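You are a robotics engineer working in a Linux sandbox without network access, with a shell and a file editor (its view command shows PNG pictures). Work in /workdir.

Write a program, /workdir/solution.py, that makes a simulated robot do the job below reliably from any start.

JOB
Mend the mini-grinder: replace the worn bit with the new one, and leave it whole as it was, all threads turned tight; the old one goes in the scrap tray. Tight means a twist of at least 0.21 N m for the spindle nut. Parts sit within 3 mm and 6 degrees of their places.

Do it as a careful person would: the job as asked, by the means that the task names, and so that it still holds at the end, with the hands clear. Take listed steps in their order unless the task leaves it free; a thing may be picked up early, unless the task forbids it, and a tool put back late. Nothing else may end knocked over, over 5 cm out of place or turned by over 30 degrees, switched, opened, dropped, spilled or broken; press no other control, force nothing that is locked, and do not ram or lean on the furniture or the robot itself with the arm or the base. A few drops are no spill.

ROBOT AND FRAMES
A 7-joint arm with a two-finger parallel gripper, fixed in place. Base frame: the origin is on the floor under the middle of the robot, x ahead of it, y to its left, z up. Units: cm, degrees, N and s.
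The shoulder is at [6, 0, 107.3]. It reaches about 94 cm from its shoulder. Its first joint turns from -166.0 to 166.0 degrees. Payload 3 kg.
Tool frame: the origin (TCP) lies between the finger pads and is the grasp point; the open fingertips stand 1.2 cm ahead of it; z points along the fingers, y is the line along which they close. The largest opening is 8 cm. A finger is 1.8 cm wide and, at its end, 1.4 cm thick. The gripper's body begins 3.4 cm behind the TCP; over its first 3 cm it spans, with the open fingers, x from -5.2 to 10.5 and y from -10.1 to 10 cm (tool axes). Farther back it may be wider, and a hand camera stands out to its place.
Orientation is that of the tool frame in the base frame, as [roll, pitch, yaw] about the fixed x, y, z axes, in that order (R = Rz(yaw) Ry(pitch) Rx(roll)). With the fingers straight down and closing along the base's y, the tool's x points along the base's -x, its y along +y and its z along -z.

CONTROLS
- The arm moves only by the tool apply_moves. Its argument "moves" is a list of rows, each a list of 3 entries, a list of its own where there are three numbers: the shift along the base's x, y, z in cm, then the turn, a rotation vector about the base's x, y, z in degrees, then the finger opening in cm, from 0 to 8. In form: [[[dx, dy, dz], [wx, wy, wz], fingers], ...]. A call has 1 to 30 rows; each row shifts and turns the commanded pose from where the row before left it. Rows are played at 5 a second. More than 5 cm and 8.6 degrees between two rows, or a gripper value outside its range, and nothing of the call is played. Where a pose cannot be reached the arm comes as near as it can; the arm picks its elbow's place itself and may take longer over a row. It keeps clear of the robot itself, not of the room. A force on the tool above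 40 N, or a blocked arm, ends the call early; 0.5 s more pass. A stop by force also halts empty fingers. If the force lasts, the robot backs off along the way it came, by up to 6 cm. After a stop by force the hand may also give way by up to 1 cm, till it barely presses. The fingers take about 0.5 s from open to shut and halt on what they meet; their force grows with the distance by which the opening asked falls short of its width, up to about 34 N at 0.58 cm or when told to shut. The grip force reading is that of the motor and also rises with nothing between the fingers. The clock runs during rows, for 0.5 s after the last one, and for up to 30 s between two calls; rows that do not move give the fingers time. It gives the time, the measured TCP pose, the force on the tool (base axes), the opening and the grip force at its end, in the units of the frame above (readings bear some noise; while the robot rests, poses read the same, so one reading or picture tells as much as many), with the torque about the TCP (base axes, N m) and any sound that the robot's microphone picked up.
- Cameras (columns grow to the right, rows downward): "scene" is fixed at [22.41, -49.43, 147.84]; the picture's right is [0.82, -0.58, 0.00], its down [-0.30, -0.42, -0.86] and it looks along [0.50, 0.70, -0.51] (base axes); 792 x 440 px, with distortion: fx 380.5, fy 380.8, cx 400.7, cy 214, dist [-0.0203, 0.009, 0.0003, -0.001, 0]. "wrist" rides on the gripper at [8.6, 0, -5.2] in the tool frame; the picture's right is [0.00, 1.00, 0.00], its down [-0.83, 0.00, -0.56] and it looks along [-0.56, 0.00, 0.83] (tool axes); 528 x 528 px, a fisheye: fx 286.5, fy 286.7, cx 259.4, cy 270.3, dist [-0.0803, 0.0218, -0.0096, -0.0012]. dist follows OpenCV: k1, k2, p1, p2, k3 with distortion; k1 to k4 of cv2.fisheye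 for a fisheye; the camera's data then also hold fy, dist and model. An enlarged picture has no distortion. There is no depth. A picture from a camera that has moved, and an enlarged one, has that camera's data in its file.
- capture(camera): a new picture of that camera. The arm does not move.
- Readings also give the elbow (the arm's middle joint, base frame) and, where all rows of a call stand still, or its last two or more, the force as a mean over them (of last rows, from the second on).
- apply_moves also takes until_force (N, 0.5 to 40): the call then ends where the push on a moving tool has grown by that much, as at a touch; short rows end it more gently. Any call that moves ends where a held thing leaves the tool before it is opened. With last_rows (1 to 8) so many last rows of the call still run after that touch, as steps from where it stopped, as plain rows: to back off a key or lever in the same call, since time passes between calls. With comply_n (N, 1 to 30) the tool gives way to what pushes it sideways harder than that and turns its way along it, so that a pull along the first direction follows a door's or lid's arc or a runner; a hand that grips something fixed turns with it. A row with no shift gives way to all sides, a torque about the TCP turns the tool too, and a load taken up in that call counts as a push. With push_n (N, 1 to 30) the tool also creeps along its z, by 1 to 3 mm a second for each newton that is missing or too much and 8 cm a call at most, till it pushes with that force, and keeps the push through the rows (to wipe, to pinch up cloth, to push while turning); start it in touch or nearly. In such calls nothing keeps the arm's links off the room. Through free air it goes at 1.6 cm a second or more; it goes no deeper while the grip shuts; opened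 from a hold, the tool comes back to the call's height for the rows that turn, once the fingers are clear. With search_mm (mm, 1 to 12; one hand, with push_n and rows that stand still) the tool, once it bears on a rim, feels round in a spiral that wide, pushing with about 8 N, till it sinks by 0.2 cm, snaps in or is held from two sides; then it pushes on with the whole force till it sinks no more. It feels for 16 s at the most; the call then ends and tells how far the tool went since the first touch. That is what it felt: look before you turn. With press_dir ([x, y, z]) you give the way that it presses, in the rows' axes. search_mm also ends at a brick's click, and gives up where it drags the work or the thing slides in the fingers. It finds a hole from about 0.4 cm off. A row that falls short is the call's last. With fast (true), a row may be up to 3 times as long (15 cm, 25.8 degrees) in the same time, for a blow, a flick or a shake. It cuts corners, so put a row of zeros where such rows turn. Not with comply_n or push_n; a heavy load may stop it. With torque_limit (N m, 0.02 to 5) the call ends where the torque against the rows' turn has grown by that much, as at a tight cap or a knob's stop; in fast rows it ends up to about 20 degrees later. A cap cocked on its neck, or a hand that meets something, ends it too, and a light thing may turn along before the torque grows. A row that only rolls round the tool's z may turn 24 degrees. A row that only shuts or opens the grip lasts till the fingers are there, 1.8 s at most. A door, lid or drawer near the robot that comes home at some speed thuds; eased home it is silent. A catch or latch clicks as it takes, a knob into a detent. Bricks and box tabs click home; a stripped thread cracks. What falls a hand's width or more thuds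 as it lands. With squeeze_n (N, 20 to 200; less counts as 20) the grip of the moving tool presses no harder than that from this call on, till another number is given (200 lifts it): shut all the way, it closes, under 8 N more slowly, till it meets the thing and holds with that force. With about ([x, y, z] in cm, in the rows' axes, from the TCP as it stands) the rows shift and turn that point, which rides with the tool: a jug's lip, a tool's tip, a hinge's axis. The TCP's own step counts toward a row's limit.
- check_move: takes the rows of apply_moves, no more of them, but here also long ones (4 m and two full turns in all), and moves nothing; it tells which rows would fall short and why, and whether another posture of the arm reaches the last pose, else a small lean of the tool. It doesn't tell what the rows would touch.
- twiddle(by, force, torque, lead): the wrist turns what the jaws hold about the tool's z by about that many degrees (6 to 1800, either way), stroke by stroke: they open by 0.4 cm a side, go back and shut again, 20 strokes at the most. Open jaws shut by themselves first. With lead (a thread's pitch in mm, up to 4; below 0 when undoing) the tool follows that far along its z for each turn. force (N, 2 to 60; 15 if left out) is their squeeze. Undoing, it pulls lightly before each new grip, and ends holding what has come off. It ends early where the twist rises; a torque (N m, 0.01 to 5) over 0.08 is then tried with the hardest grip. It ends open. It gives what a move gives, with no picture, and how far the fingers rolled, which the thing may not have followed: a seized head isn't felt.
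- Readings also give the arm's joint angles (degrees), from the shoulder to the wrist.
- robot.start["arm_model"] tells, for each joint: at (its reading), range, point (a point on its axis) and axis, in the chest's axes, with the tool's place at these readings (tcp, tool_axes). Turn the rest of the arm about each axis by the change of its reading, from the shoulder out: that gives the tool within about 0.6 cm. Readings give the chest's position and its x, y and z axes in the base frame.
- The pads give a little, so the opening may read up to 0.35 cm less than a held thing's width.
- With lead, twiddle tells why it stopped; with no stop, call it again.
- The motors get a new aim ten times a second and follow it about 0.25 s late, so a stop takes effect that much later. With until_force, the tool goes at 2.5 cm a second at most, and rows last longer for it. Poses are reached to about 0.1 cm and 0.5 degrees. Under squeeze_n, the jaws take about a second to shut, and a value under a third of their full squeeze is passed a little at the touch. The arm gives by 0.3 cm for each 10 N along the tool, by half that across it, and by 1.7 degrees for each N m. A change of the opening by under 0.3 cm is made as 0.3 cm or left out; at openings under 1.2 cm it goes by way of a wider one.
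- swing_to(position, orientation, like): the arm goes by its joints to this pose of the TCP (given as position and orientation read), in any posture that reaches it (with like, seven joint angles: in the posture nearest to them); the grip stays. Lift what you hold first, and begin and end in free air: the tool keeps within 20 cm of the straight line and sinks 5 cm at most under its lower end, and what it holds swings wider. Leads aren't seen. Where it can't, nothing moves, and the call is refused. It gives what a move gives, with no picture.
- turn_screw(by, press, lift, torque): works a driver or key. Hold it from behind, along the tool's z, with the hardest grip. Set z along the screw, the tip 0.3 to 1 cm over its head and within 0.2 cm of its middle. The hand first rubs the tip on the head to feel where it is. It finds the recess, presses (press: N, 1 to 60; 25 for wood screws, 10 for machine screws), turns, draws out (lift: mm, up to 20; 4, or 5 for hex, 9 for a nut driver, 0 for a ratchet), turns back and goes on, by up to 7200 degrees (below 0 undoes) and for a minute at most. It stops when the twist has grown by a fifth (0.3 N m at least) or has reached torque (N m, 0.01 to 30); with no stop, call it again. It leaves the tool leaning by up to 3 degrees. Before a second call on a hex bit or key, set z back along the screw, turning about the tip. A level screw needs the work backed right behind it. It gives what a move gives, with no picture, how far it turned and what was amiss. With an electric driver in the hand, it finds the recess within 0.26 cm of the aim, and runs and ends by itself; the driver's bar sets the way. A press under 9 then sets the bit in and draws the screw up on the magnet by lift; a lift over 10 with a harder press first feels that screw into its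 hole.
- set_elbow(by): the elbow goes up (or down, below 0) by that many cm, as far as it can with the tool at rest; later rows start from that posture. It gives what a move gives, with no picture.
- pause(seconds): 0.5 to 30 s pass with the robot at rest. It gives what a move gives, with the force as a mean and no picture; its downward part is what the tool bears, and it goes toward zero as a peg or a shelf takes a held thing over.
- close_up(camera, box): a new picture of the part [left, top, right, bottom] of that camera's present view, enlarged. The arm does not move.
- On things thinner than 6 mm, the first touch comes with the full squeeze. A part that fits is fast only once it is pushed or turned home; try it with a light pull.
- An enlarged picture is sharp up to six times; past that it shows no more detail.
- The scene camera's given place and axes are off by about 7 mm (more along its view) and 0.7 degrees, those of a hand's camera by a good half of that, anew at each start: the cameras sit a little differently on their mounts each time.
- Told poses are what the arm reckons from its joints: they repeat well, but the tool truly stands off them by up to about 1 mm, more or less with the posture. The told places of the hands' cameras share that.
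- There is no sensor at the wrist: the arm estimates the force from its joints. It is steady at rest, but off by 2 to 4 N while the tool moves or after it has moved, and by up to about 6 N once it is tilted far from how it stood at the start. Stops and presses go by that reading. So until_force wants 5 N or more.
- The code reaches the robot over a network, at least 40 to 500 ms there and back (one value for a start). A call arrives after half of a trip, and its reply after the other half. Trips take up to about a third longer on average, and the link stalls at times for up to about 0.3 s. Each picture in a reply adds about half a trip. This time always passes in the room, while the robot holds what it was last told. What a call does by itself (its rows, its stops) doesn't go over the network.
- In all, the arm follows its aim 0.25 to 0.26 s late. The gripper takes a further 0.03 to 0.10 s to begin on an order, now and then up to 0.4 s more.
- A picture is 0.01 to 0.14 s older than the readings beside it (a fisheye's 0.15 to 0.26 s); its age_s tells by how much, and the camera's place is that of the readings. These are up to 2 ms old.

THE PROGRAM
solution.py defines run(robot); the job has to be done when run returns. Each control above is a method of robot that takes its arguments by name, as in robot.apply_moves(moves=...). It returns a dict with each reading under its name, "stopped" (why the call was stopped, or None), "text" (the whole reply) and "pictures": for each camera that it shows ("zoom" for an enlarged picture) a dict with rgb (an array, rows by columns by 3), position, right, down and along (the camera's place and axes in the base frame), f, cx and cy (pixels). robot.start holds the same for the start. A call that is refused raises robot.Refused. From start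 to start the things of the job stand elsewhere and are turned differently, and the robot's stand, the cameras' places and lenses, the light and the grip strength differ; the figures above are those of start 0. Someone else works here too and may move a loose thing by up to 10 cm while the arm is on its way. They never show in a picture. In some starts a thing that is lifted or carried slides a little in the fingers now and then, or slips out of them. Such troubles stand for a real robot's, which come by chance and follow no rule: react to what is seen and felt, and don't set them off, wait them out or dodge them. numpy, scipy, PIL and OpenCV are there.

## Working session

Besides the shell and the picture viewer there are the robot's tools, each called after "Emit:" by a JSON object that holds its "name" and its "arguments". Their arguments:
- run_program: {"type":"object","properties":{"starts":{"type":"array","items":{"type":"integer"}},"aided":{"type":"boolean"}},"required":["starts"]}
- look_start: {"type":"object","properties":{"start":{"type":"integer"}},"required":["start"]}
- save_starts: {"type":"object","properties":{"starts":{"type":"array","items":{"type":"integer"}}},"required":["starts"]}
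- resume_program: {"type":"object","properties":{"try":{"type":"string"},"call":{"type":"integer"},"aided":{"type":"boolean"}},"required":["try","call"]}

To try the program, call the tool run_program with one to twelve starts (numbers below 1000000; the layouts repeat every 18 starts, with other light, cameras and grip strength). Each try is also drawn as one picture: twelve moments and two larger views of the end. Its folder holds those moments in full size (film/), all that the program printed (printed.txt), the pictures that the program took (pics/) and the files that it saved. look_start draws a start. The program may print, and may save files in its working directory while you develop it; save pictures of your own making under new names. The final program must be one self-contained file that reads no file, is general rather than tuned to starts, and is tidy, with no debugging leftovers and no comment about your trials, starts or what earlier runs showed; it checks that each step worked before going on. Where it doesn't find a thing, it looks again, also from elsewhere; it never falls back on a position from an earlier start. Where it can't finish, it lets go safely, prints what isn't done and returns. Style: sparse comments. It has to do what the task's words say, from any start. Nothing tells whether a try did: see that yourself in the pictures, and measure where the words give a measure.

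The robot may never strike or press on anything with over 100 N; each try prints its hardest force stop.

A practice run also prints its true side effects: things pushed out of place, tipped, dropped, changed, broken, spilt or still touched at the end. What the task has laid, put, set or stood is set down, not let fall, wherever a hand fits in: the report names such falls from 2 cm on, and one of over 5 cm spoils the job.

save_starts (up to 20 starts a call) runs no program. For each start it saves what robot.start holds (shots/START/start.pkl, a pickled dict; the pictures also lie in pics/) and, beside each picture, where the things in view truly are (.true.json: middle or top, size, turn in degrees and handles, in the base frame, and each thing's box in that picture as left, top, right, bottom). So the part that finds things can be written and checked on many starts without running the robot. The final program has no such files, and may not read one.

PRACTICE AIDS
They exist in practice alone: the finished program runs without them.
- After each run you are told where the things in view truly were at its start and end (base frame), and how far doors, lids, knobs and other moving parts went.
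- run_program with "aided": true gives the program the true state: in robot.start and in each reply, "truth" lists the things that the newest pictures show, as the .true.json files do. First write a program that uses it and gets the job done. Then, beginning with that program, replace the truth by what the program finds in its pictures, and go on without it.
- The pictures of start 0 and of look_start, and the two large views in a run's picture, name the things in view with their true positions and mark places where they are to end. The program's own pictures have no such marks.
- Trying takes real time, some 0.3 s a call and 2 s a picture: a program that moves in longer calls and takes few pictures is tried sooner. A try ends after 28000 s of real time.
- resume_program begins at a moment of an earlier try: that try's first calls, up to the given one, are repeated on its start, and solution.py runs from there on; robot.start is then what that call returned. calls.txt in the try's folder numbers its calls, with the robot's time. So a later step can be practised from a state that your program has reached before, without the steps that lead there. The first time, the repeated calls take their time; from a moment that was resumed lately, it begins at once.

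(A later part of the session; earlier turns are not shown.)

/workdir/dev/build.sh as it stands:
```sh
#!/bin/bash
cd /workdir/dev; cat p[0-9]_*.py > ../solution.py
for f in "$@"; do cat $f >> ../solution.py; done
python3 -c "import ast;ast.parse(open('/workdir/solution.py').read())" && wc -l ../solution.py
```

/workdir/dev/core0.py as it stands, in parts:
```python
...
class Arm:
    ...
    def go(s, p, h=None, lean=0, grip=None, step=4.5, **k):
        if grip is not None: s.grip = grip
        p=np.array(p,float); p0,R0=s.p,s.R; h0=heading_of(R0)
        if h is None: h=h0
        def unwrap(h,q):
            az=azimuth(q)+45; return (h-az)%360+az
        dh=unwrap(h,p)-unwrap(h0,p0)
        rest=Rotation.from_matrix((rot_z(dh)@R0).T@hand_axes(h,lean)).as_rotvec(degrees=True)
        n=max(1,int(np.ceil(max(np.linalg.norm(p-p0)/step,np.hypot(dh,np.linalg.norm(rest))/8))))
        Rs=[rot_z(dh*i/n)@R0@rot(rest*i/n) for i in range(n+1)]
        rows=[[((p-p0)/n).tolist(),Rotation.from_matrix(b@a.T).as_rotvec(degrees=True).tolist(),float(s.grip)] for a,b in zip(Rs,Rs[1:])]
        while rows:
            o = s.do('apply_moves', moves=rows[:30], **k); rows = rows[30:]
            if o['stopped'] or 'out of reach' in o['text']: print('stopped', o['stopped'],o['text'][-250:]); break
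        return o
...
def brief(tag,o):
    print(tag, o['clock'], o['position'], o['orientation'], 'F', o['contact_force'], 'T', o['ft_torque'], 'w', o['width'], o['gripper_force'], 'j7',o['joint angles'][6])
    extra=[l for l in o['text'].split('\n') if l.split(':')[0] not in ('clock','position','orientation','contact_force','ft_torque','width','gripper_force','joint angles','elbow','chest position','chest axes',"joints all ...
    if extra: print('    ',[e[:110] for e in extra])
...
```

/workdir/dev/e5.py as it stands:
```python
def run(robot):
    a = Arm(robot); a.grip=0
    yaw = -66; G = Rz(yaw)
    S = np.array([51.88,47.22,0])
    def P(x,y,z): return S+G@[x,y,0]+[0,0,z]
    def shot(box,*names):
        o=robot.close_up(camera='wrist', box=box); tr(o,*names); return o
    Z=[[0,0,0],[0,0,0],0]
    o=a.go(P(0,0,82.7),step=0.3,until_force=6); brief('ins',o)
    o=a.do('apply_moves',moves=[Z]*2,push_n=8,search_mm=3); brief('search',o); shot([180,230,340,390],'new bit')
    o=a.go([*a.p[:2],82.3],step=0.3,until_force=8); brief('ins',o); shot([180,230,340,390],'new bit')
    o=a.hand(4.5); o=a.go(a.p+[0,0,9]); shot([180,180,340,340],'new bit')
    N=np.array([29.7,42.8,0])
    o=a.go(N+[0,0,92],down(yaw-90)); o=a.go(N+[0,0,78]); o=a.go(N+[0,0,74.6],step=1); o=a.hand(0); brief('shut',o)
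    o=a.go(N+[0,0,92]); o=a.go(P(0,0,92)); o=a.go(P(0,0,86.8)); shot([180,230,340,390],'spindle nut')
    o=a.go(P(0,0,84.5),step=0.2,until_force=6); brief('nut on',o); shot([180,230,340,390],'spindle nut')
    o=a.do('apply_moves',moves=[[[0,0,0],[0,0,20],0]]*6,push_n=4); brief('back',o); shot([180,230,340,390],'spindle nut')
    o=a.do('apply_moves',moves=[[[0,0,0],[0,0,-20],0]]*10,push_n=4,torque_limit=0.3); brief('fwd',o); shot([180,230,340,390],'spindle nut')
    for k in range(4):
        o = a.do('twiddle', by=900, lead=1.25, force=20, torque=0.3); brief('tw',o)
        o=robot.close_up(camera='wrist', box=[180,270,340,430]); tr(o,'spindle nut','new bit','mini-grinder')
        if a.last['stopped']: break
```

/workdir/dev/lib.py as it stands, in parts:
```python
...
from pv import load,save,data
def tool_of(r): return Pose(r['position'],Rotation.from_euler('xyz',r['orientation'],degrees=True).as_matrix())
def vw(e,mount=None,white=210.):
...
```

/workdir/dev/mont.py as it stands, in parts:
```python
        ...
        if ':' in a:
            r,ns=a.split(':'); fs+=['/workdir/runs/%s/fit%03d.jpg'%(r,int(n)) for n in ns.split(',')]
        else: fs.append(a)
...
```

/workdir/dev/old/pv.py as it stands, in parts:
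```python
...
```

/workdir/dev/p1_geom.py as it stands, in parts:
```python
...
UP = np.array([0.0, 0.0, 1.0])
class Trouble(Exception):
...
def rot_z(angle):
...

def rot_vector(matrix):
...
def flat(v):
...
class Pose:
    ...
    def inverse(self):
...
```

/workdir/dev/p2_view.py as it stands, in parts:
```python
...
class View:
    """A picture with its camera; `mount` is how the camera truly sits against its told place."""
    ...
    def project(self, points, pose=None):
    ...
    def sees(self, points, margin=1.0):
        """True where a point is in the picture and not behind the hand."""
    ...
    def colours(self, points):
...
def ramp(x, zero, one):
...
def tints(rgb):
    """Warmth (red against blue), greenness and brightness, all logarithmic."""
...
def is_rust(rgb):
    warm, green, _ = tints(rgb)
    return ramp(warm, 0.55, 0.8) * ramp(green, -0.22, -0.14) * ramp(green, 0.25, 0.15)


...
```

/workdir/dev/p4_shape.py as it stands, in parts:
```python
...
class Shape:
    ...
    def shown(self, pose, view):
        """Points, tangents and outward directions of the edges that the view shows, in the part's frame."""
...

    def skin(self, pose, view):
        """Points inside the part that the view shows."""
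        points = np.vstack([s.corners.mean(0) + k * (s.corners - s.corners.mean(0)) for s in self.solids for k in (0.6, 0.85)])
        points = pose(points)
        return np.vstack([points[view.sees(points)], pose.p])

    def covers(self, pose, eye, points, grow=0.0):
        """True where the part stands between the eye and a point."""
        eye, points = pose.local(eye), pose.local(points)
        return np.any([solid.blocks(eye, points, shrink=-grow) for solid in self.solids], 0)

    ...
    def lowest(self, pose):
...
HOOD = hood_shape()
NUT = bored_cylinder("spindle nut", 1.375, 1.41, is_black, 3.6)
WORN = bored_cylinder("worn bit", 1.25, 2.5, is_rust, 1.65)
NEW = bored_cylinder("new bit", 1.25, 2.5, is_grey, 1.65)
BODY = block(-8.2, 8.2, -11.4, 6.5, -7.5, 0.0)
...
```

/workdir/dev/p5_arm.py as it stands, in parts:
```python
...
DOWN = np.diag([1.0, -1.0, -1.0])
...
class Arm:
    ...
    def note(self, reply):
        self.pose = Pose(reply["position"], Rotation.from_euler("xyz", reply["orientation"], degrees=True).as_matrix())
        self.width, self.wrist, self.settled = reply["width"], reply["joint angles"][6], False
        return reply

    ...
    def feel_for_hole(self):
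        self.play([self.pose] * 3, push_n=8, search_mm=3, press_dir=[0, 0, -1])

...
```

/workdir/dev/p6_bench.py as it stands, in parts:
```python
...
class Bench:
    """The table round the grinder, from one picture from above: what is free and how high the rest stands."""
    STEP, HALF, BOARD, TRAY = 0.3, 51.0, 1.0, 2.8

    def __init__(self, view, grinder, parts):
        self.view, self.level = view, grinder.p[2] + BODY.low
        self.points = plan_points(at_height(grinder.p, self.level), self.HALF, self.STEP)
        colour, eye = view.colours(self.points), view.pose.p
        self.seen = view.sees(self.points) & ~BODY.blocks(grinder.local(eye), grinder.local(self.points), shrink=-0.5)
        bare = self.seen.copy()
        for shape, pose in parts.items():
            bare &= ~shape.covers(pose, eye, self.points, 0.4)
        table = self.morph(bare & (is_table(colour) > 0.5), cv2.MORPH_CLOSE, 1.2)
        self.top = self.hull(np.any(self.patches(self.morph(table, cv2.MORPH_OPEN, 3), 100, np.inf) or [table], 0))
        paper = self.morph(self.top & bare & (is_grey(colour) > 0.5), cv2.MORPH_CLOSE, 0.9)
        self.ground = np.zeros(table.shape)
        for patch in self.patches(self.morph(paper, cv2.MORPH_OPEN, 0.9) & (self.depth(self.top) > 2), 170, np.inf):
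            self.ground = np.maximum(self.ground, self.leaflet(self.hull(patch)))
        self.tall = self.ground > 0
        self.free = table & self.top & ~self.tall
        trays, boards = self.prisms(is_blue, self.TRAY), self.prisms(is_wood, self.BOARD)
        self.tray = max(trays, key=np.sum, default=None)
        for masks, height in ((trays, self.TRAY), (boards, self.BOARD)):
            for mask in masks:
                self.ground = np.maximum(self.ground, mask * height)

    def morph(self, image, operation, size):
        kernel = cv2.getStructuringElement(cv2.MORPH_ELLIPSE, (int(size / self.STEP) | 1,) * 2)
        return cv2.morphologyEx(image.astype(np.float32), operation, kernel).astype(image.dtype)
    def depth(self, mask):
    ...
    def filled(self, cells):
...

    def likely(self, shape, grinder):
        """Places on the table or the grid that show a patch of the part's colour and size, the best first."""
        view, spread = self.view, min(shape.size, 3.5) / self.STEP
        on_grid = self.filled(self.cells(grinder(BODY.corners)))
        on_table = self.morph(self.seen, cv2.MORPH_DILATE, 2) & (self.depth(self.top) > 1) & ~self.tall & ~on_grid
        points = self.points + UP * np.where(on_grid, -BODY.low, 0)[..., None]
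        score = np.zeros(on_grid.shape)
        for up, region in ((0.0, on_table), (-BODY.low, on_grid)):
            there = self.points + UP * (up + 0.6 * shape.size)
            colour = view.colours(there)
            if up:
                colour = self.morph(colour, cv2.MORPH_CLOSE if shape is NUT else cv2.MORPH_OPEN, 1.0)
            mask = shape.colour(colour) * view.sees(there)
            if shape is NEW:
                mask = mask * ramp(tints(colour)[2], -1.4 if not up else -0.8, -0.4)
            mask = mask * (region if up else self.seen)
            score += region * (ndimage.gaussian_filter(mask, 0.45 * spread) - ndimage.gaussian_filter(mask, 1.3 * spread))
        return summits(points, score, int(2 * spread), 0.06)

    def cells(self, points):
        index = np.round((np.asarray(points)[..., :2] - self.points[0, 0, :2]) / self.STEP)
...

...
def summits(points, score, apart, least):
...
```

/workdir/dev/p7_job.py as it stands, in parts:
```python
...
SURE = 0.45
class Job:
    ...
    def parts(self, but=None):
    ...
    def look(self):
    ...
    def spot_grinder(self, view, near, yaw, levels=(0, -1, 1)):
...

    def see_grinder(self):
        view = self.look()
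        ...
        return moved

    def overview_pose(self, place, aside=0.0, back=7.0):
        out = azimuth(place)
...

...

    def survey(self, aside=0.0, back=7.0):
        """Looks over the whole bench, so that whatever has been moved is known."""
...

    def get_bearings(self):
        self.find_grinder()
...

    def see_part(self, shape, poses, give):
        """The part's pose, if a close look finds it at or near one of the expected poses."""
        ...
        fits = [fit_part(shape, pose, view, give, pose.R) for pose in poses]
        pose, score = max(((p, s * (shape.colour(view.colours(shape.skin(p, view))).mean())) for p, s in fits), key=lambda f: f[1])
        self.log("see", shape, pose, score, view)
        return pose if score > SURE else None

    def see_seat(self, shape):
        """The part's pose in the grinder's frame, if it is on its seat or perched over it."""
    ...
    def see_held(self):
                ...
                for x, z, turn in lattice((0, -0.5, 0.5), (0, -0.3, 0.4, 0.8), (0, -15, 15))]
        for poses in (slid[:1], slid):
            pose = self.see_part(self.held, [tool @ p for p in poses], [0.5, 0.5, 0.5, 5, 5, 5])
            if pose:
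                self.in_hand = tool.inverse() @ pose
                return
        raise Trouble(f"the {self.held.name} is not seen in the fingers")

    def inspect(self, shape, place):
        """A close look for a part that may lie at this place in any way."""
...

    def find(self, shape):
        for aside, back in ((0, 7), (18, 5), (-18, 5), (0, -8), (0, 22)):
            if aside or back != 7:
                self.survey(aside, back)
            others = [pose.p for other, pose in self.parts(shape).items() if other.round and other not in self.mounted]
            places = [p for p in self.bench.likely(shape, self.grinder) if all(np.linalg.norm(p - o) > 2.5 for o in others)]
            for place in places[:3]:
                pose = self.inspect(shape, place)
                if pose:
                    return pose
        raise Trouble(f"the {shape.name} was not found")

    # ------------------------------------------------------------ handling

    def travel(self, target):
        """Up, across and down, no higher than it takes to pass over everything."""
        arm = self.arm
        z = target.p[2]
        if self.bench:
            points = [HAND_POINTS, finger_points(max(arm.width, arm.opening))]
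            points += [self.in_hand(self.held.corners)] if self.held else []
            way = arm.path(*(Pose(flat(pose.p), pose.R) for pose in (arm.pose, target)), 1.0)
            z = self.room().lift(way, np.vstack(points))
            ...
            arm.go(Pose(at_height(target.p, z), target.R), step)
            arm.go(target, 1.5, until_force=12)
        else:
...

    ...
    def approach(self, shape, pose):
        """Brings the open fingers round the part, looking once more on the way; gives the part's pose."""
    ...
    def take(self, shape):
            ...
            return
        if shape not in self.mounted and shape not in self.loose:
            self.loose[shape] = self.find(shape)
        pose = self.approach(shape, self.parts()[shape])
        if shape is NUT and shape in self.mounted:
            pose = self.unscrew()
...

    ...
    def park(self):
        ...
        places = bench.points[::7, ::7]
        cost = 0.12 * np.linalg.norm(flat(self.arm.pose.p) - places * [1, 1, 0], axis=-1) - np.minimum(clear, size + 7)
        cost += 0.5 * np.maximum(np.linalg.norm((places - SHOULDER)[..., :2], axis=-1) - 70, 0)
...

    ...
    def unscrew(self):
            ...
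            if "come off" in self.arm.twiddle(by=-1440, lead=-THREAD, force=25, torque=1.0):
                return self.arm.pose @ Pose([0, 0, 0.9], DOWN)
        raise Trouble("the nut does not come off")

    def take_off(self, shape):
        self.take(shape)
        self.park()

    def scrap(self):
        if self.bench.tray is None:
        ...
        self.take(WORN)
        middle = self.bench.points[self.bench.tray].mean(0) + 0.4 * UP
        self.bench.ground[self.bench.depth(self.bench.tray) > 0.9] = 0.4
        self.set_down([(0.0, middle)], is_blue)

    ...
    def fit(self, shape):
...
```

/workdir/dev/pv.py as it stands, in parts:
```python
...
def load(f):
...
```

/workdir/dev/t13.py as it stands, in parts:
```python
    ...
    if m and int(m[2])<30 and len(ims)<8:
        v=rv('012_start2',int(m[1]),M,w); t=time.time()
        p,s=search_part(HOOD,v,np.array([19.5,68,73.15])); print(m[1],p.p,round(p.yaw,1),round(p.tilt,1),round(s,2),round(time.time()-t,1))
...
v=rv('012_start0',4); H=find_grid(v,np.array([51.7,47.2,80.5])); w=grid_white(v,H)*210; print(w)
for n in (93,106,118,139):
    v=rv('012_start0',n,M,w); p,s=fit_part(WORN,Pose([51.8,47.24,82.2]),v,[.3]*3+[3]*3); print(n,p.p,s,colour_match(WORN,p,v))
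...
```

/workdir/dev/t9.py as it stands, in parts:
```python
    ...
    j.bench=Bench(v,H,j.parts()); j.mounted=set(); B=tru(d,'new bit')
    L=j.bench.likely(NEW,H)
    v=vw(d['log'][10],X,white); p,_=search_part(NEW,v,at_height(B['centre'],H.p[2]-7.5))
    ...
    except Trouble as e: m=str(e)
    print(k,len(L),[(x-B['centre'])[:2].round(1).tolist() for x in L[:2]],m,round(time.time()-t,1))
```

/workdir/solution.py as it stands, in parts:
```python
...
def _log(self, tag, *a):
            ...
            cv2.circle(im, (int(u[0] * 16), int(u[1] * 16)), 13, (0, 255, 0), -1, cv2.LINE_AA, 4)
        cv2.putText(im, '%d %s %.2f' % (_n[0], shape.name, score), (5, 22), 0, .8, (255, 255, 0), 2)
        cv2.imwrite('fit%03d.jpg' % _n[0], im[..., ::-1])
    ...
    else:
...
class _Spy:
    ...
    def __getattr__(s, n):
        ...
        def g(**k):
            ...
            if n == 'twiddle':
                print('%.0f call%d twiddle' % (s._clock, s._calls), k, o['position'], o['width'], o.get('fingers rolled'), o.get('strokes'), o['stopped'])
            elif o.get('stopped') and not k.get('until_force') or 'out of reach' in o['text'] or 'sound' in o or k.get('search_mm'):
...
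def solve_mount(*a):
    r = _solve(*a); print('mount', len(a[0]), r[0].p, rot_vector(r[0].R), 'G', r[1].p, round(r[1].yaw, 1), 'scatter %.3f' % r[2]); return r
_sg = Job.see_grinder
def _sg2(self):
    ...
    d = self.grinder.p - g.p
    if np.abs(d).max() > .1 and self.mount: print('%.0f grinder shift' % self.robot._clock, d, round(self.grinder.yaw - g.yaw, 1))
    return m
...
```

View /workdir/pics/a.png

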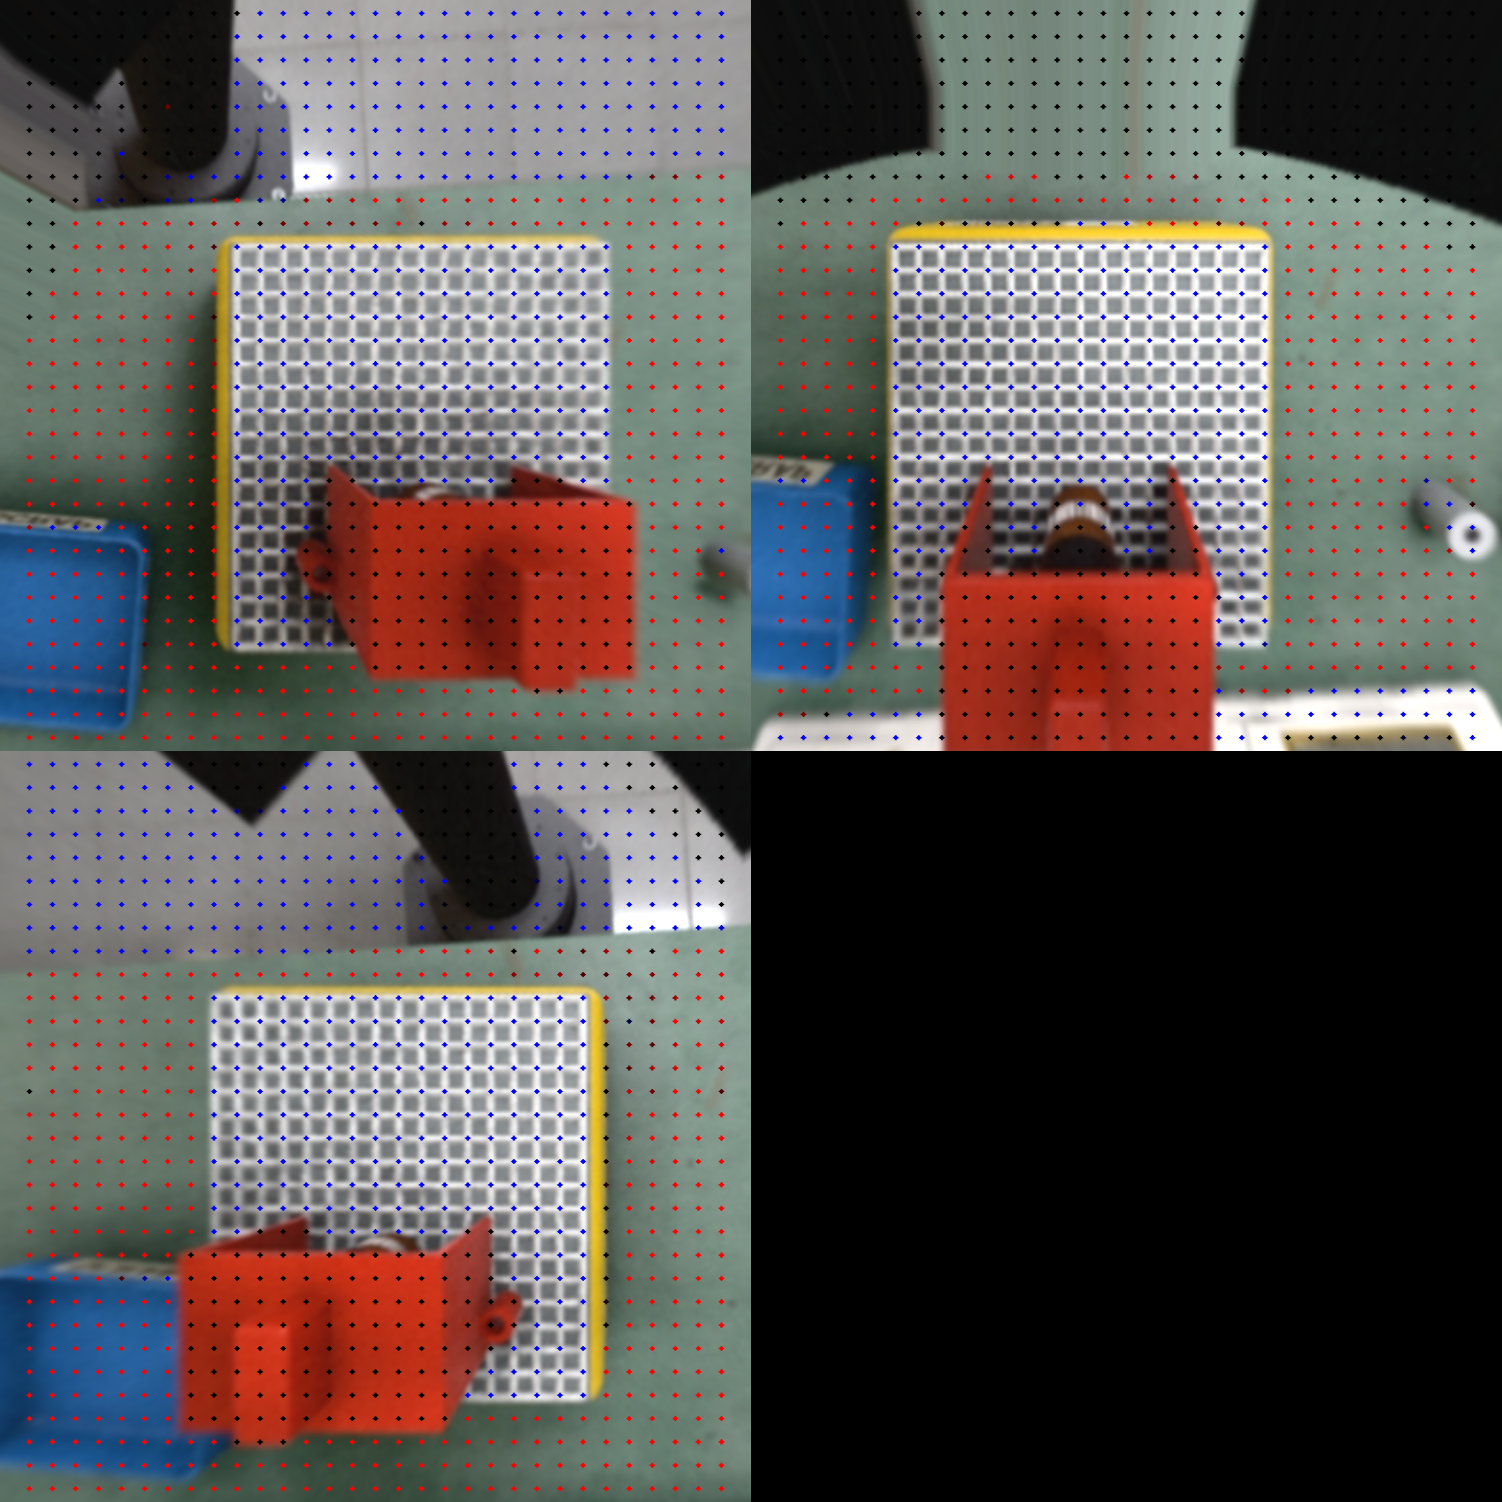

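```bash
cd /workdir/runs; ls 012_start2/pics | grep png | tr '\n' ' '; echo; ls 012_start0/pics | grep png | tr '\n' ' '; grep -E 'capture|close_up' 012_start2/calls.txt | head -30 | tr '\n' ';'; df -h /workdir | tail -1
```

```text
000_scene.png 000_wrist.png 001_scene.png 004_wrist.png 009_wrist.png 013_wrist.png 016_wrist.png 020_wrist.png 024_wrist.png 027_wrist.png 031_wrist.png 034_wrist.png 038_wrist.png 039_zoom.png 046_zoom.png 055_wrist.png 059_wrist.png 060_zoom.png 064_wrist.png 067_wrist.png 069_zoom.png 074_wrist.png 079_wrist.png 080_zoom.png 084_wrist.png 088_wrist.png 089_zoom.png 093_wrist.png 098_wrist.png 101_wrist.png 102_zoom.png 107_wrist.png 108_zoom.png 112_wrist.png 115_wrist.png 116_zoom.png 121_wrist.png 126_wrist.png 127_zoom.png 131_wrist.png 134_wrist.png 135_zoom.png 139_wrist.png 143_wrist.png 147_wrist.png 148_zoom.png 152_wrist.png 153_zoom.png 157_wrist.png 160_wrist.png 161_zoom.png 166_wrist.png 170_wrist.png 171_zoom.png 175_wrist.png 178_wrist.png 179_zoom.png 183_wrist.png 187_wrist.png 190_wrist.png 191_zoom.png 196_wrist.png 197_zoom.png 200_wrist.png 204_wrist.png 205_zoom.png 209_wrist.png 214_wrist.png 215_zoom.png 218_wrist.png 222_wrist.png 223_zoom.png 226_wrist.png 230_wrist.png 234_wrist.png 235_zoom.png 239_wrist.png 240_zoom.png 243_wrist.png 247_wrist.png 248_zoom.png 252_wrist.png 256_wrist.png 257_zoom.png 261_wrist.png 264_wrist.png 265_zoom.png 268_wrist.png 
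000_scene.png 000_wrist.png 001_scene.png 004_wrist.png 009_wrist.png 013_wrist.png 016_wrist.png 020_wrist.png 024_wrist.png 027_wrist.png 031_wrist.png 034_wrist.png 038_wrist.png 039_zoom.png 046_zoom.png 053_zoom.png 054_wrist.png 064_wrist.png 067_wrist.png 068_zoom.png 081_zoom.png 082_zoom.png 087_zoom.png 088_zoom.png 092_wrist.png 096_zoom.png 097_wrist.png 106_wrist.png 109_wrist.png 110_zoom.png 115_wrist.png 118_wrist.png 119_zoom.png 123_wrist.png 124_zoom.png 129_wrist.png 130_zoom.png 133_wrist.png 136_wrist.png 137_zoom.png 141_wrist.png 142_zoom.png 146_wrist.png 147_zoom.png 150_wrist.png 153_wrist.png 154_zoom.png 159_wrist.png 160_zoom.png 164_wrist.png 165_zoom.png 169_wrist.png 172_wrist.png 173_zoom.png 178_wrist.png 179_zoom.png 182_wrist.png 185_wrist.png 186_zoom.png 190_wrist.png 191_zoom.png 196_wrist.png 197_zoom.png 201_wrist.png 204_wrist.png 205_zoom.png 209_wrist.png 210_zoom.png 215_wrist.png 216_zoom.png 219_wrist.png 222_wrist.png 223_zoom.png 227_wrist.png 228_zoom.png 232_wrist.png 233_zoom.png 236_wrist.png 239_wrist.png 240_zoom.png 244_wrist.png 245_zoom.png 250_wrist.png 251_zoom.png 254_wrist.png 257_wrist.png 258_zoom.png 262_wrist.png 263_zoom.png 266_wrist.png 269_wrist.png 270_zoom.png 275_wrist.png 276_zoom.png 280_wrist.png 281_zoom.png 285_wrist.png 288_wrist.png 289_zoom.png 292_wrist.png 293_zoom.png 298_wrist.png 299_zoom.png 302_wrist.png 305_wrist.png 306_zoom.png 310_wrist.png 311_zoom.png 314_wrist.png 315_zoom.png 319_wrist.png 322_wrist.png 323_zoom.png 327_wrist.png 328_zoom.png 332_wrist.png 333_zoom.png 336_wrist.png 339_wrist.png 340_zoom.png 345_wrist.png 346_zoom.png 349_wrist.png 352_wrist.png 353_zoom.png 357_wrist.png 358_zoom.png 362_wrist.png 363_zoom.png 367_wrist.png 370_wrist.png 371_zoom.png 376_wrist.png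 377_zoom.png 381_wrist.png 382_zoom.png 385_wrist.png 388_wrist.png 389_zoom.png 393_wrist.png 394_zoom.png 397_wrist.png 398_zoom.png 402_wrist.png 405_wrist.png 406_zoom.png 410_wrist.png 411_zoom.png 415_wrist.png 416_zoom.png 419_wrist.png 422_wrist.png 423_zoom.png 427_wrist.png 428_zoom.png 432_wrist.png 435_wrist.png 436_zoom.png 440_wrist.png 441_zoom.png 444_wrist.png 445_zoom.png 449_wrist.png 452_wrist.png 453_zoom.png 456_wrist.png 457_zoom.png 462_wrist.png 463_zoom.png 466_wrist.png 469_wrist.png 470_zoom.png 474_wrist.png 475_zoom.png 478_wrist.png 479_zoom.png 482_wrist.png 485_wrist.png 486_zoom.png 491_wrist.png 492_zoom.png 496_wrist.png 497_zoom.png 500_wrist.png 503_wrist.png 504_zoom.png 508_wrist.png 509_zoom.png 512_wrist.png 515_wrist.png 516_zoom.png 520_wrist.png 521_zoom.png 526_wrist.png 527_zoom.png 1 0.1 s capture;4 4.5 s capture;8 8.6 s capture;11 11.7 s capture;14 14.3 s capture;17 18.4 s capture;20 22.5 s capture;23 26.6 s capture;26 30.8 s capture;29 33.7 s capture;32 37.2 s capture;33 37.5 s close_up;39 45.4 s close_up;46 57.3 s capture;49 62.1 s capture;50 62.3 s close_up;53 67.1 s capture;56 72.0 s capture;57 72.2 s close_up;61 80.0 s capture;65 87.8 s capture;66 88.0 s close_up;69 93.5 s capture;72 99.0 s capture;73 99.3 s close_up;76 105.8 s capture;80 110.3 s capture;83 115.1 s capture;84 115.4 s close_up;88 122.5 s capture;/dev/vda        252G  2.0G   80G   3% /
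```

```bash
cd /workdir/dev; cat >> lib.py <<'E'
def zooms(run): return sorted(int(f.split('/')[-1].split('_')[0]) for f in glob.glob('/workdir/runs/%s/pics/*_zoom.png'%run))
E
sed -i "s/m=re.match(r'\\\\d+ #\\\\d+ pic(\\\\d+) search/m=re.match(r'\\\\d+ #(\\\\d+) pic\\\\d+ search/; s/v=rv('012_start2',int(m\[1\]),M,w)/v=rv('012_start2',zooms('012_start2')[int(m[1])-1],M,w)/; s/for n in (93,106,118,139):/for n in [zooms('012_start0')[i-1] for i in (10,12,14,18)]:/" t13.py; python3 t13.py
```

```text
3 [19.005 67.428 75.667] -47.6 1.4 0.76 1.4
4 [19.02  67.437 75.637] -47.4 0.5 0.73 1.4
5 [19.012 67.389 75.646] -47.7 1.2 0.66 1.3
6 [18.999 67.433 75.633] -47.7 1.3 0.68 1.3
7 [18.99  67.453 75.594] -47.5 0.5 0.73 1.3
9 [18.995 67.441 75.639] -47.5 0.6 0.76 1.3
10 [19.003 67.416 75.632] -47.9 1.4 0.64 1.3
11 [19.015 67.453 75.654] -47.2 0.9 0.71 1.3
[224.406 216.91  197.614]
110 [51.834 47.237 82.292] 0.6176105737686157 0.32676203636705703
[[ 0.044  0.014 -0.796]
 [ 1.82   0.308 -1.36 ]
 [ 1.59   0.226 -1.247]
 [ 1.505  0.196 -1.202]]
124 [51.797 47.254 82.195] 0.7727256417274475 0.5794228709017838
[[ 1.453  0.193 -1.447]
 [ 1.803  0.314 -1.273]
 [ 1.644  0.261 -1.251]
 [ 1.479  0.176 -1.133]]
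137 [51.797 47.288 82.225] 0.7784067988395691 0.5520814523928695
[[ 1.418  0.177 -1.524]
 [ 1.694  0.263 -1.284]
 [ 1.667  0.254 -1.339]
 [ 1.432  0.159 -1.185]]
160 [51.797 47.259 82.202] 0.7844587564468384 0.6197086053956402
[[ 1.485  0.205 -1.528]
 [ 1.726  0.279 -1.292]
 [ 1.634  0.239 -1.313]
 [ 1.431  0.17  -1.17 ]]
```

View /workdir/pics/a.png

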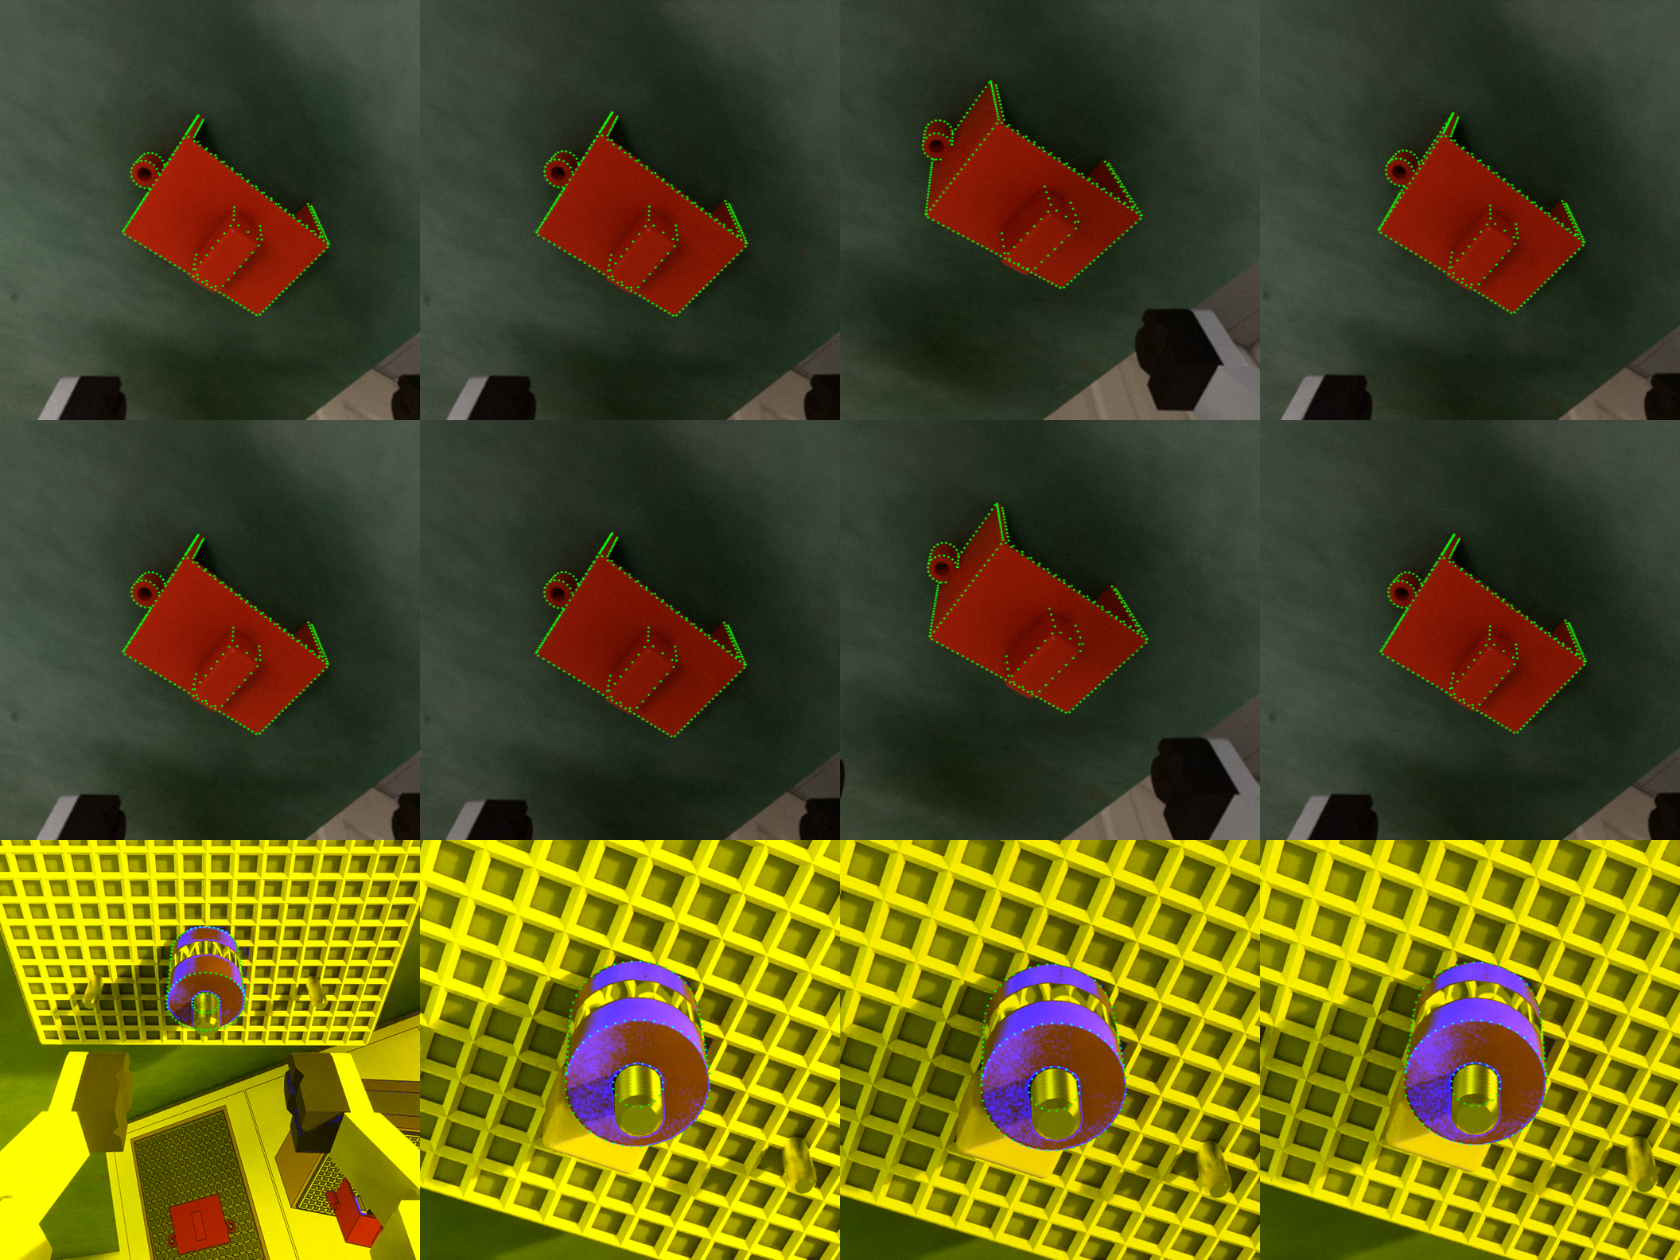

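```bash
cd /workdir/dev; python3 - <<'E'
s=open('p2_view.py').read()
s=s.replace("return ramp(warm, 0.55, 0.8) * ramp(green, -0.22, -0.14) * ramp(green, 0.25, 0.15)",
"hue = green / np.maximum(warm, 0.1)\n    return ramp(warm, 0.55, 0.8) * ramp(hue, -0.12, -0.04) * ramp(hue, 0.28, 0.22)")
open('p2_view.py','w').write(s)

s=open('p6_bench.py').read()
s=s.replace('''                self.ground = np.maximum(self.ground, mask * height)
''','''                self.ground = np.maximum(self.ground, mask * height)
        if trays:
            self.ground[self.depth(self.tray) > 0.9] = self.FLOOR
''').replace("STEP, HALF, BOARD, TRAY = 0.3, 51.0, 1.0, 2.8","STEP, HALF, BOARD, TRAY, FLOOR = 0.3, 51.0, 1.0, 2.8, 0.4")
old=s[s.index("    def likely(self"):s.index("    def cells(self")]
new='''    def likely(self, shape, grinder):
        """Places on the table, and places on the grid, that show a patch of the part's colour and size, the best first."""
        view, spread = self.view, min(shape.size, 3.5) / self.STEP
        on_grid = self.filled(self.cells(grinder(BODY.corners)))
        on_table = self.morph(self.seen, cv2.MORPH_DILATE, 2) & (self.depth(self.top) > 1) & ~self.tall & ~on_grid
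        places = []
        for up, region in ((0.0, on_table), (-BODY.low, on_grid)):
            there = self.points + UP * (up + 0.6 * shape.size)
            colour = view.colours(there)
            if up:
                colour = self.morph(colour, cv2.MORPH_CLOSE, 1.0)
            mask = shape.colour(colour) * view.sees(there)
            if shape is NEW:
                mask = mask * (ramp(tints(colour)[2], -0.1, -0.5) if up else ramp(tints(colour)[2], -1.4, -0.4))
            mask = mask * (region if up else self.seen)
            score = ndimage.gaussian_filter(mask, 0.45 * spread) - ndimage.gaussian_filter(mask, 1.3 * spread)
            places.append(summits(self.points + up * UP, region * score, int(2 * spread), 0.06))
        return places

'''
s=s.replace(old,new)
open('p6_bench.py','w').write(s)

s=open('p7_job.py').read()
old=s[s.index("    def see_grinder(self):"):s.index("    def overview_pose")]
new='''    def see_grinder(self, slack=0.0):
        """Follows the grinder if it is off by more than the slack; True if it has been moved."""
        found = self.spot_grinder(self.look(), self.grinder.p, self.grinder.yaw)
        if not found or found.tilt > 3:
            raise Trouble("the grinder is not in view")
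        found = Pose(found.p, rot_z(found.yaw))
        shift = np.linalg.norm(found(BODY.corners) - self.grinder(BODY.corners), axis=1).max()
        if shift > slack:
            self.grinder = found
        return shift > 1.5

'''
s=s.replace(old,new)
old=s[s.index("    def survey(self"):s.index("    def get_bearings")]
new='''    def survey(self):
        """Looks over the whole bench, so that whatever has been moved is known."""
        for _ in range(2):
            self.travel(self.overview_pose(self.grinder.p))
            if not self.see_grinder(slack=0.7):
                break
        self.bench = Bench(self.lens, self.grinder, self.parts())

'''
s=s.replace(old,new)
s=s.replace('''        pose, score = max(((p, s * (shape.colour(view.colours(shape.skin(p, view))).mean())) for p, s in fits), key=lambda f: f[1])
''','''        pose, score = max(((p, s * shape.coloured(p, view)) for p, s in fits), key=lambda fit: fit[1])
''')
old=s[s.index("    def find(self, shape):"):s.index("    # ------------------------------------------------------------ handling")]
new='''    def find(self, shape):
        """Looks for a part on the bench, from one place after another."""
        bench = self.bench
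        others = [pose.p for other, pose in self.loose.items() if other.round]
        for aside, back in ((18, 5), (-18, 5), (0, -8), (0, 22), (None, None)):
            on_table, on_grid = ([p for p in places if all(np.linalg.norm(p - o) > 2.5 for o in others)]
                                 for places in bench.likely(shape, self.grinder))
            for place in on_table[:2] + on_grid[:1] + on_table[2:3]:
                pose = self.inspect(shape, place)
                if pose:
                    return pose
            if aside is not None:
                self.travel(self.overview_pose(self.grinder.p, aside, back))
                bench = Bench(self.look(), self.grinder, self.parts())
        raise Trouble(f"the {shape.name} was not found")

    def locate(self, shape):
        if shape not in self.mounted and shape not in self.loose:
            self.loose[shape] = self.find(shape)
        return self.parts()[shape]

'''
s=s.replace(old,new)
s=s.replace('''        if shape not in self.mounted and shape not in self.loose:
            self.loose[shape] = self.find(shape)
        pose = self.approach(shape, self.parts()[shape])
''','''        pose = self.approach(shape, self.locate(shape))
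''')
s=s.replace('''    def take_off(self, shape):
        self.take(shape)
        self.park()
''','''    def take_off(self, shape):
        if self.held is shape or shape.lowest(self.locate(shape)) > self.bench.level + 1.5:
            self.take(shape)
            self.park()
''')
s=s.replace('''        middle = self.bench.points[self.bench.tray].mean(0) + 0.4 * UP
        self.bench.ground[self.bench.depth(self.bench.tray) > 0.9] = 0.4
''','''        middle = self.bench.points[self.bench.tray].mean(0) + Bench.FLOOR * UP
''')
s=s.replace("cost = 0.12 * np.linalg.norm(flat(self.arm.pose.p) - places * [1, 1, 0], axis=-1) - np.minimum(clear, size + 7)",
"cost = 0.2 * np.linalg.norm(flat(self.arm.pose.p) - places * [1, 1, 0], axis=-1) - np.minimum(clear, max(size + 3.5, 8))")
s=s.replace("        return pose if score > SURE else None\n\n    def see_seat","        return pose if score > (0.3 if shape is self.held else SURE) else None\n\n    def see_seat")
s=s.replace("for poses in (slid[:1], slid):\n            pose = self.see_part(self.held, [tool @ p for p in poses], [0.5, 0.5, 0.5, 5, 5, 5])\n            if pose:\n                self.in_hand = tool.inverse() @ pose\n                return\n        raise Trouble(f\"the {self.held.name} is not seen in the fingers\")",
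"pose = self.see_part(self.held, [tool @ p for p in slid], [0.5, 0.5, 0.5, 5, 5, 5])\n        if not pose:\n            raise Trouble(f\"the {self.held.name} is not seen in the fingers\")\n        self.in_hand = tool.inverse() @ pose")
s=s.replace("Pose([0, 0, 0.9], DOWN)","Pose([0, 0, 1.1], DOWN)")
open('p7_job.py','w').write(s)

s=open('p4_shape.py').read()
old=s[s.index("    def skin(self"):s.index("    def covers(self")]
new='''    def coloured(self, pose, view):
        """How fully the part's colour shows where the part should be."""
        points = pose(np.vstack([s.corners.mean(0) + k * (s.corners - s.corners.mean(0)) for s in self.solids for k in (0.6, 0.85)]))
        points = np.vstack([points[view.sees(points)], pose.p])
        return min(self.colour(view.colours(points)).mean() / self.fill, 1.0)

'''
s=s.replace(old,new)
open('p4_shape.py','w').write(s)
E
cat > dbg.py <<'E'


# ======== development only
np.set_printoptions(precision=2, suppress=True, linewidth=200)
import pickle as _pk, builtins as _b
_n = [0]
_lf = open('log.txt', 'w')
def _p(*a):
    _b.print('%.0f c%d' % (_S[0]._clock, _S[0]._calls), *a, file=_lf, flush=True)
def print(*a):
    _p(*a); _b.print('%.0f c%d' % (_S[0]._clock, _S[0]._calls), *[str(x)[:90] for x in a])
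_S = [None]
def _truth(job, name):
    for t in getattr(job.robot, '_truth', None) or []:
        if t['name'] == name: return t
def _dump(view, name, **k):
    raw = dict(view.raw); raw['rgb'] = cv2.imencode('.png', raw['rgb'])[1]
    P = lambda p: p and (p.p, p.R)
    _pk.dump(dict(pic=raw, mount=P(view.told.inverse() @ view.pose), tool=P(view.tool), opening=view.opening, white=view.white,
                  truth=_S[0]._truth, **{a: P(b) if isinstance(b, Pose) else b for a, b in k.items()}), open(name, 'wb'))
_vi = View.__init__
def _vi2(s, picture, mount=None, tool=None, opening=8.0, white=210.0):
    _vi(s, picture, mount, tool, opening, white); s.raw = picture; s.white = white
View.__init__ = _vi2
def _log(self, tag, *a):
    if tag in ('see', 'search'):
        shape, pose, score, view = a
        _n[0] += 1
        im = view.raw['rgb'].copy()
        for u in view.project(pose(shape.shown(pose, view)[0])):
            cv2.circle(im, (int(u[0] * 16), int(u[1] * 16)), 13, (0, 255, 0), -1, cv2.LINE_AA, 4)
        cv2.putText(im, '%d %s %.2f' % (_n[0], shape.name, score), (5, 22), 0, .8, (255, 255, 0), 2)
        cv2.imwrite('fit%03d.jpg' % _n[0], im[..., ::-1])
        _dump(view, 'fit%03d.pkl' % _n[0], name=shape.name, pose=pose, score=score, tag=tag, held=self.held is shape, grinder=self.grinder)
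        tr = _truth(self, shape.name); e = ''
        if tr: e = 'err %s' % (pose.p + (pose.axis * .82 if shape is HOOD else 0) - tr['centre'])
        if self.held is shape:
            h = self.arm.pose.inverse() @ pose
            _p('#%d held %s %s ax %s s%.2f %s' % (_n[0], shape.name, h.p, h.axis, score, e))
        else:
            _p('#%d %s %s %s tilt %.0f s%.2f %s' % (_n[0], tag, shape.name, pose.p, pose.tilt, score, e))
    else:
        _p(tag, *[getattr(x, 'name', None) or (x if isinstance(x, str) else np.round(x, 2)) for x in a])
Job.log = _log
_look = Job.look
def _look2(self):
    v = _look(self); _dump(v, 'look%03d.pkl' % _S[0]._calls, grinder=self.grinder, parts={s.name: (p.p, p.R) for s, p in (self.parts() if self.grinder else {}).items()}); return v
Job.look = _look2
class _Spy:
    def __init__(s, r):
        s._r = r; s.start = r.start; s.Refused = r.Refused; s._clock = r.start['clock']; s._truth = r.start.get('truth'); s._calls = 0; _S[0] = s
    def __getattr__(s, n):
        f = getattr(s._r, n)
        def g(**k):
            o = f(**k); s._calls += 1
            s._clock = o.get('clock', s._clock)
            if o.get('truth') and o.get('pictures'): s._truth = o['truth']
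            if n == 'twiddle':
                _p('twiddle', k['by'], o['position'], o['width'], o.get('fingers rolled'), o.get('strokes'), o['stopped'], o.get('sound', ''))
            elif o.get('stopped') and not k.get('until_force') or 'out of reach' in o['text'] or 'sound' in o or k.get('search_mm') or k.get('torque_limit'):
                ex = [l[:140] for l in o['text'].split('\n') if l.split(':')[0] not in ('clock','position','orientation','contact_force','ft_torque','width','gripper_force','joint angles','elbow','chest position','chest axes',"joints allow a turn about the tool's z of",'mean force')]
                _p(n, o.get('position'), ex)
            return o
        return g
_solve = solve_mount
def solve_mount(*a):
    r = _solve(*a); _p('mount', len(a[0]), r[0].p, rot_vector(r[0].R), 'G', r[1].p, round(r[1].yaw, 1), 'scatter %.3f' % r[2]); return r
_sg = Job.see_grinder
def _sg2(self, *a, **k):
    g = self.grinder; m = _sg(self, *a, **k)
    d = self.grinder.p - g.p
    if np.abs(d).max() > .06 and self.mount: _p('grinder shift', d, round(self.grinder.yaw - g.yaw, 1))
    return m
Job.see_grinder = _sg2
_rec = Job.recover
_cnt = [0]
def _rec2(self):
    _cnt[0] += 1
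    if _cnt[0] > 5: raise SystemError('dev: too many troubles')
    _rec(self)
Job.recover = _rec2
_run = run
def run(robot):
    spy = _Spy(robot)
    try: _run(spy)
    except SystemError as e: print(e)
E
cat >> lib.py <<'E'
import pickle
SH={s.name:s for s in (HOOD,NUT,WORN,NEW)}
def pk(f):
    d=pickle.load(open(f if f[0]=='/' else '/workdir/runs/'+f+'.pkl','rb')); d['pic']['rgb']=cv2.imdecode(d['pic']['rgb'],1)
    for k in ('mount','tool','pose','grinder'):
        if d.get(k): d[k]=Pose(*d[k])
    if 'parts' in d: d['parts']={SH[n]:Pose(*p) for n,p in d['parts'].items()}
    v=View(d['pic'],d['mount'],d['tool'],d['opening'],d['white']); v.rgb=d['pic']['rgb']; return v,d
E
sed -i 's/L=j.bench.likely(NEW,H)/L,LG=j.bench.likely(NEW,H)/; s/print(k,len(L),/print(k,len(L),len(LG),/' t9.py; python3 t9.py; ./build.sh dbg.py
```

```text
18 24 5 [[1.1, -0.2], [-45.7, 62.5]] roll 161 lean 0 depth 0.90 off 0 reach 9.2 | park [  4. -17.  -5.] roll 233 lean 0 tilt 0 0.1
19 18 3 [[0.6, -0.6], [-51.9, 57.0]] roll 208 lean 0 depth 0.90 off 0 reach 17.3 | park [ 10. -19.  -5.] roll 215 lean 0 tilt 0 0.1
20 19 6 [[0.5, -0.4], [5.3, 17.6]] roll 199 lean 0 depth 0.90 off 0 reach 27.9 | park [ 16. -30.  -5.] roll 211 lean 0 tilt 0 0.1
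21 26 6 [[0.1, -6.2], [-2.9, -0.8]] roll 203 lean 0 depth 0.90 off 0 reach 15.5 | park [ -5. -22.  -5.] roll 198 lean 0 tilt 0 0.1
22 32 6 [[-0.2, -0.2], [14.5, 15.1]] roll 213 lean -29 depth 0.90 off 119 reach 16.7 | park [  0. -20.  -5.] roll 147 lean 49 tilt 10 0.0
23 27 6 [[0.7, -0.4], [21.7, 19.4]] roll 224 lean 0 depth 0.90 off 0 reach 12.6 | park [  6. -30.  -5.] roll 204 lean 0 tilt 0 0.1
24 16 6 [[1.0, -0.3], [22.3, 12.3]] roll 175 lean 45 depth 1.25 off 44 reach 4.0 | park [ 18. -28.  -5.] roll 253 lean -29 tilt 14 0.0
25 25 4 [[2.2, 0.2], [-53.9, 61.7]] roll 155 lean 0 depth 0.90 off 0 reach 7.7 | park [ 16. -24.  -5.] roll 195 lean 0 tilt 0 0.1
26 23 5 [[0.3, -0.5], [-49.8, 54.7]] roll 179 lean -5 depth 0.90 off 5 reach 13.2 | park [ 27. -15.  -5.] roll 220 lean -5 tilt 0 0.1
27 24 6 [[2.0, -0.5], [4.1, 18.1]] roll 208 lean 0 depth 0.90 off 0 reach 4.4 | park [ -1. -22.  -5.] roll 206 lean 0 tilt 0 0.1
28 25 4 [[0.9, -0.6], [12.9, 46.8]] roll 269 lean 0 depth 0.90 off 0 reach 1.8 | park [ 20. -34.  -5.] roll 240 lean 0 tilt 0 0.1
29 21 7 [[0.4, -0.5], [19.6, 22.6]] roll 198 lean -29 depth 0.90 off 119 reach 18.8 | park [ -2. -24.  -5.] roll 116 lean 50 tilt 10 0.0
30 24 5 [[0.7, -0.5], [-43.1, 62.2]] roll 255 lean 0 depth 0.90 off 0 reach 7.0 | park [  2. -24.  -5.] roll 210 lean 0 tilt 0 0.1
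31 25 6 [[0.7, -0.5], [-19.1, 75.1]] roll 236 lean 0 depth 0.90 off 0 reach 11.3 | park [  4. -22.  -5.] roll 229 lean 0 tilt 0 0.1
32 16 4 [[0.5, -0.1], [4.4, 3.2]] no free way to reach the place 0.1
33 21 4 [[1.6, 0.5], [1.3, 17.3]] roll 90 lean 14 depth 1.25 off 14 reach 0.8 | park [  8. -19.  -5.] roll 194 lean 14 tilt 1 0.1
34 21 5 [[0.6, -0.4], [-48.9, 64.7]] roll 286 lean 5 depth 0.90 off 19 reach 7.7 | park [  5. -22.  -5.] roll 164 lean -19 tilt 0 0.0
35 22 7 [[1.0, -1.0], [6.4, 18.2]] roll 247 lean 0 depth 0.90 off 0 reach 8.2 | park [  4. -22.  -5.] roll 247 lean 0 tilt 0 0.1
1373 ../solution.py
```

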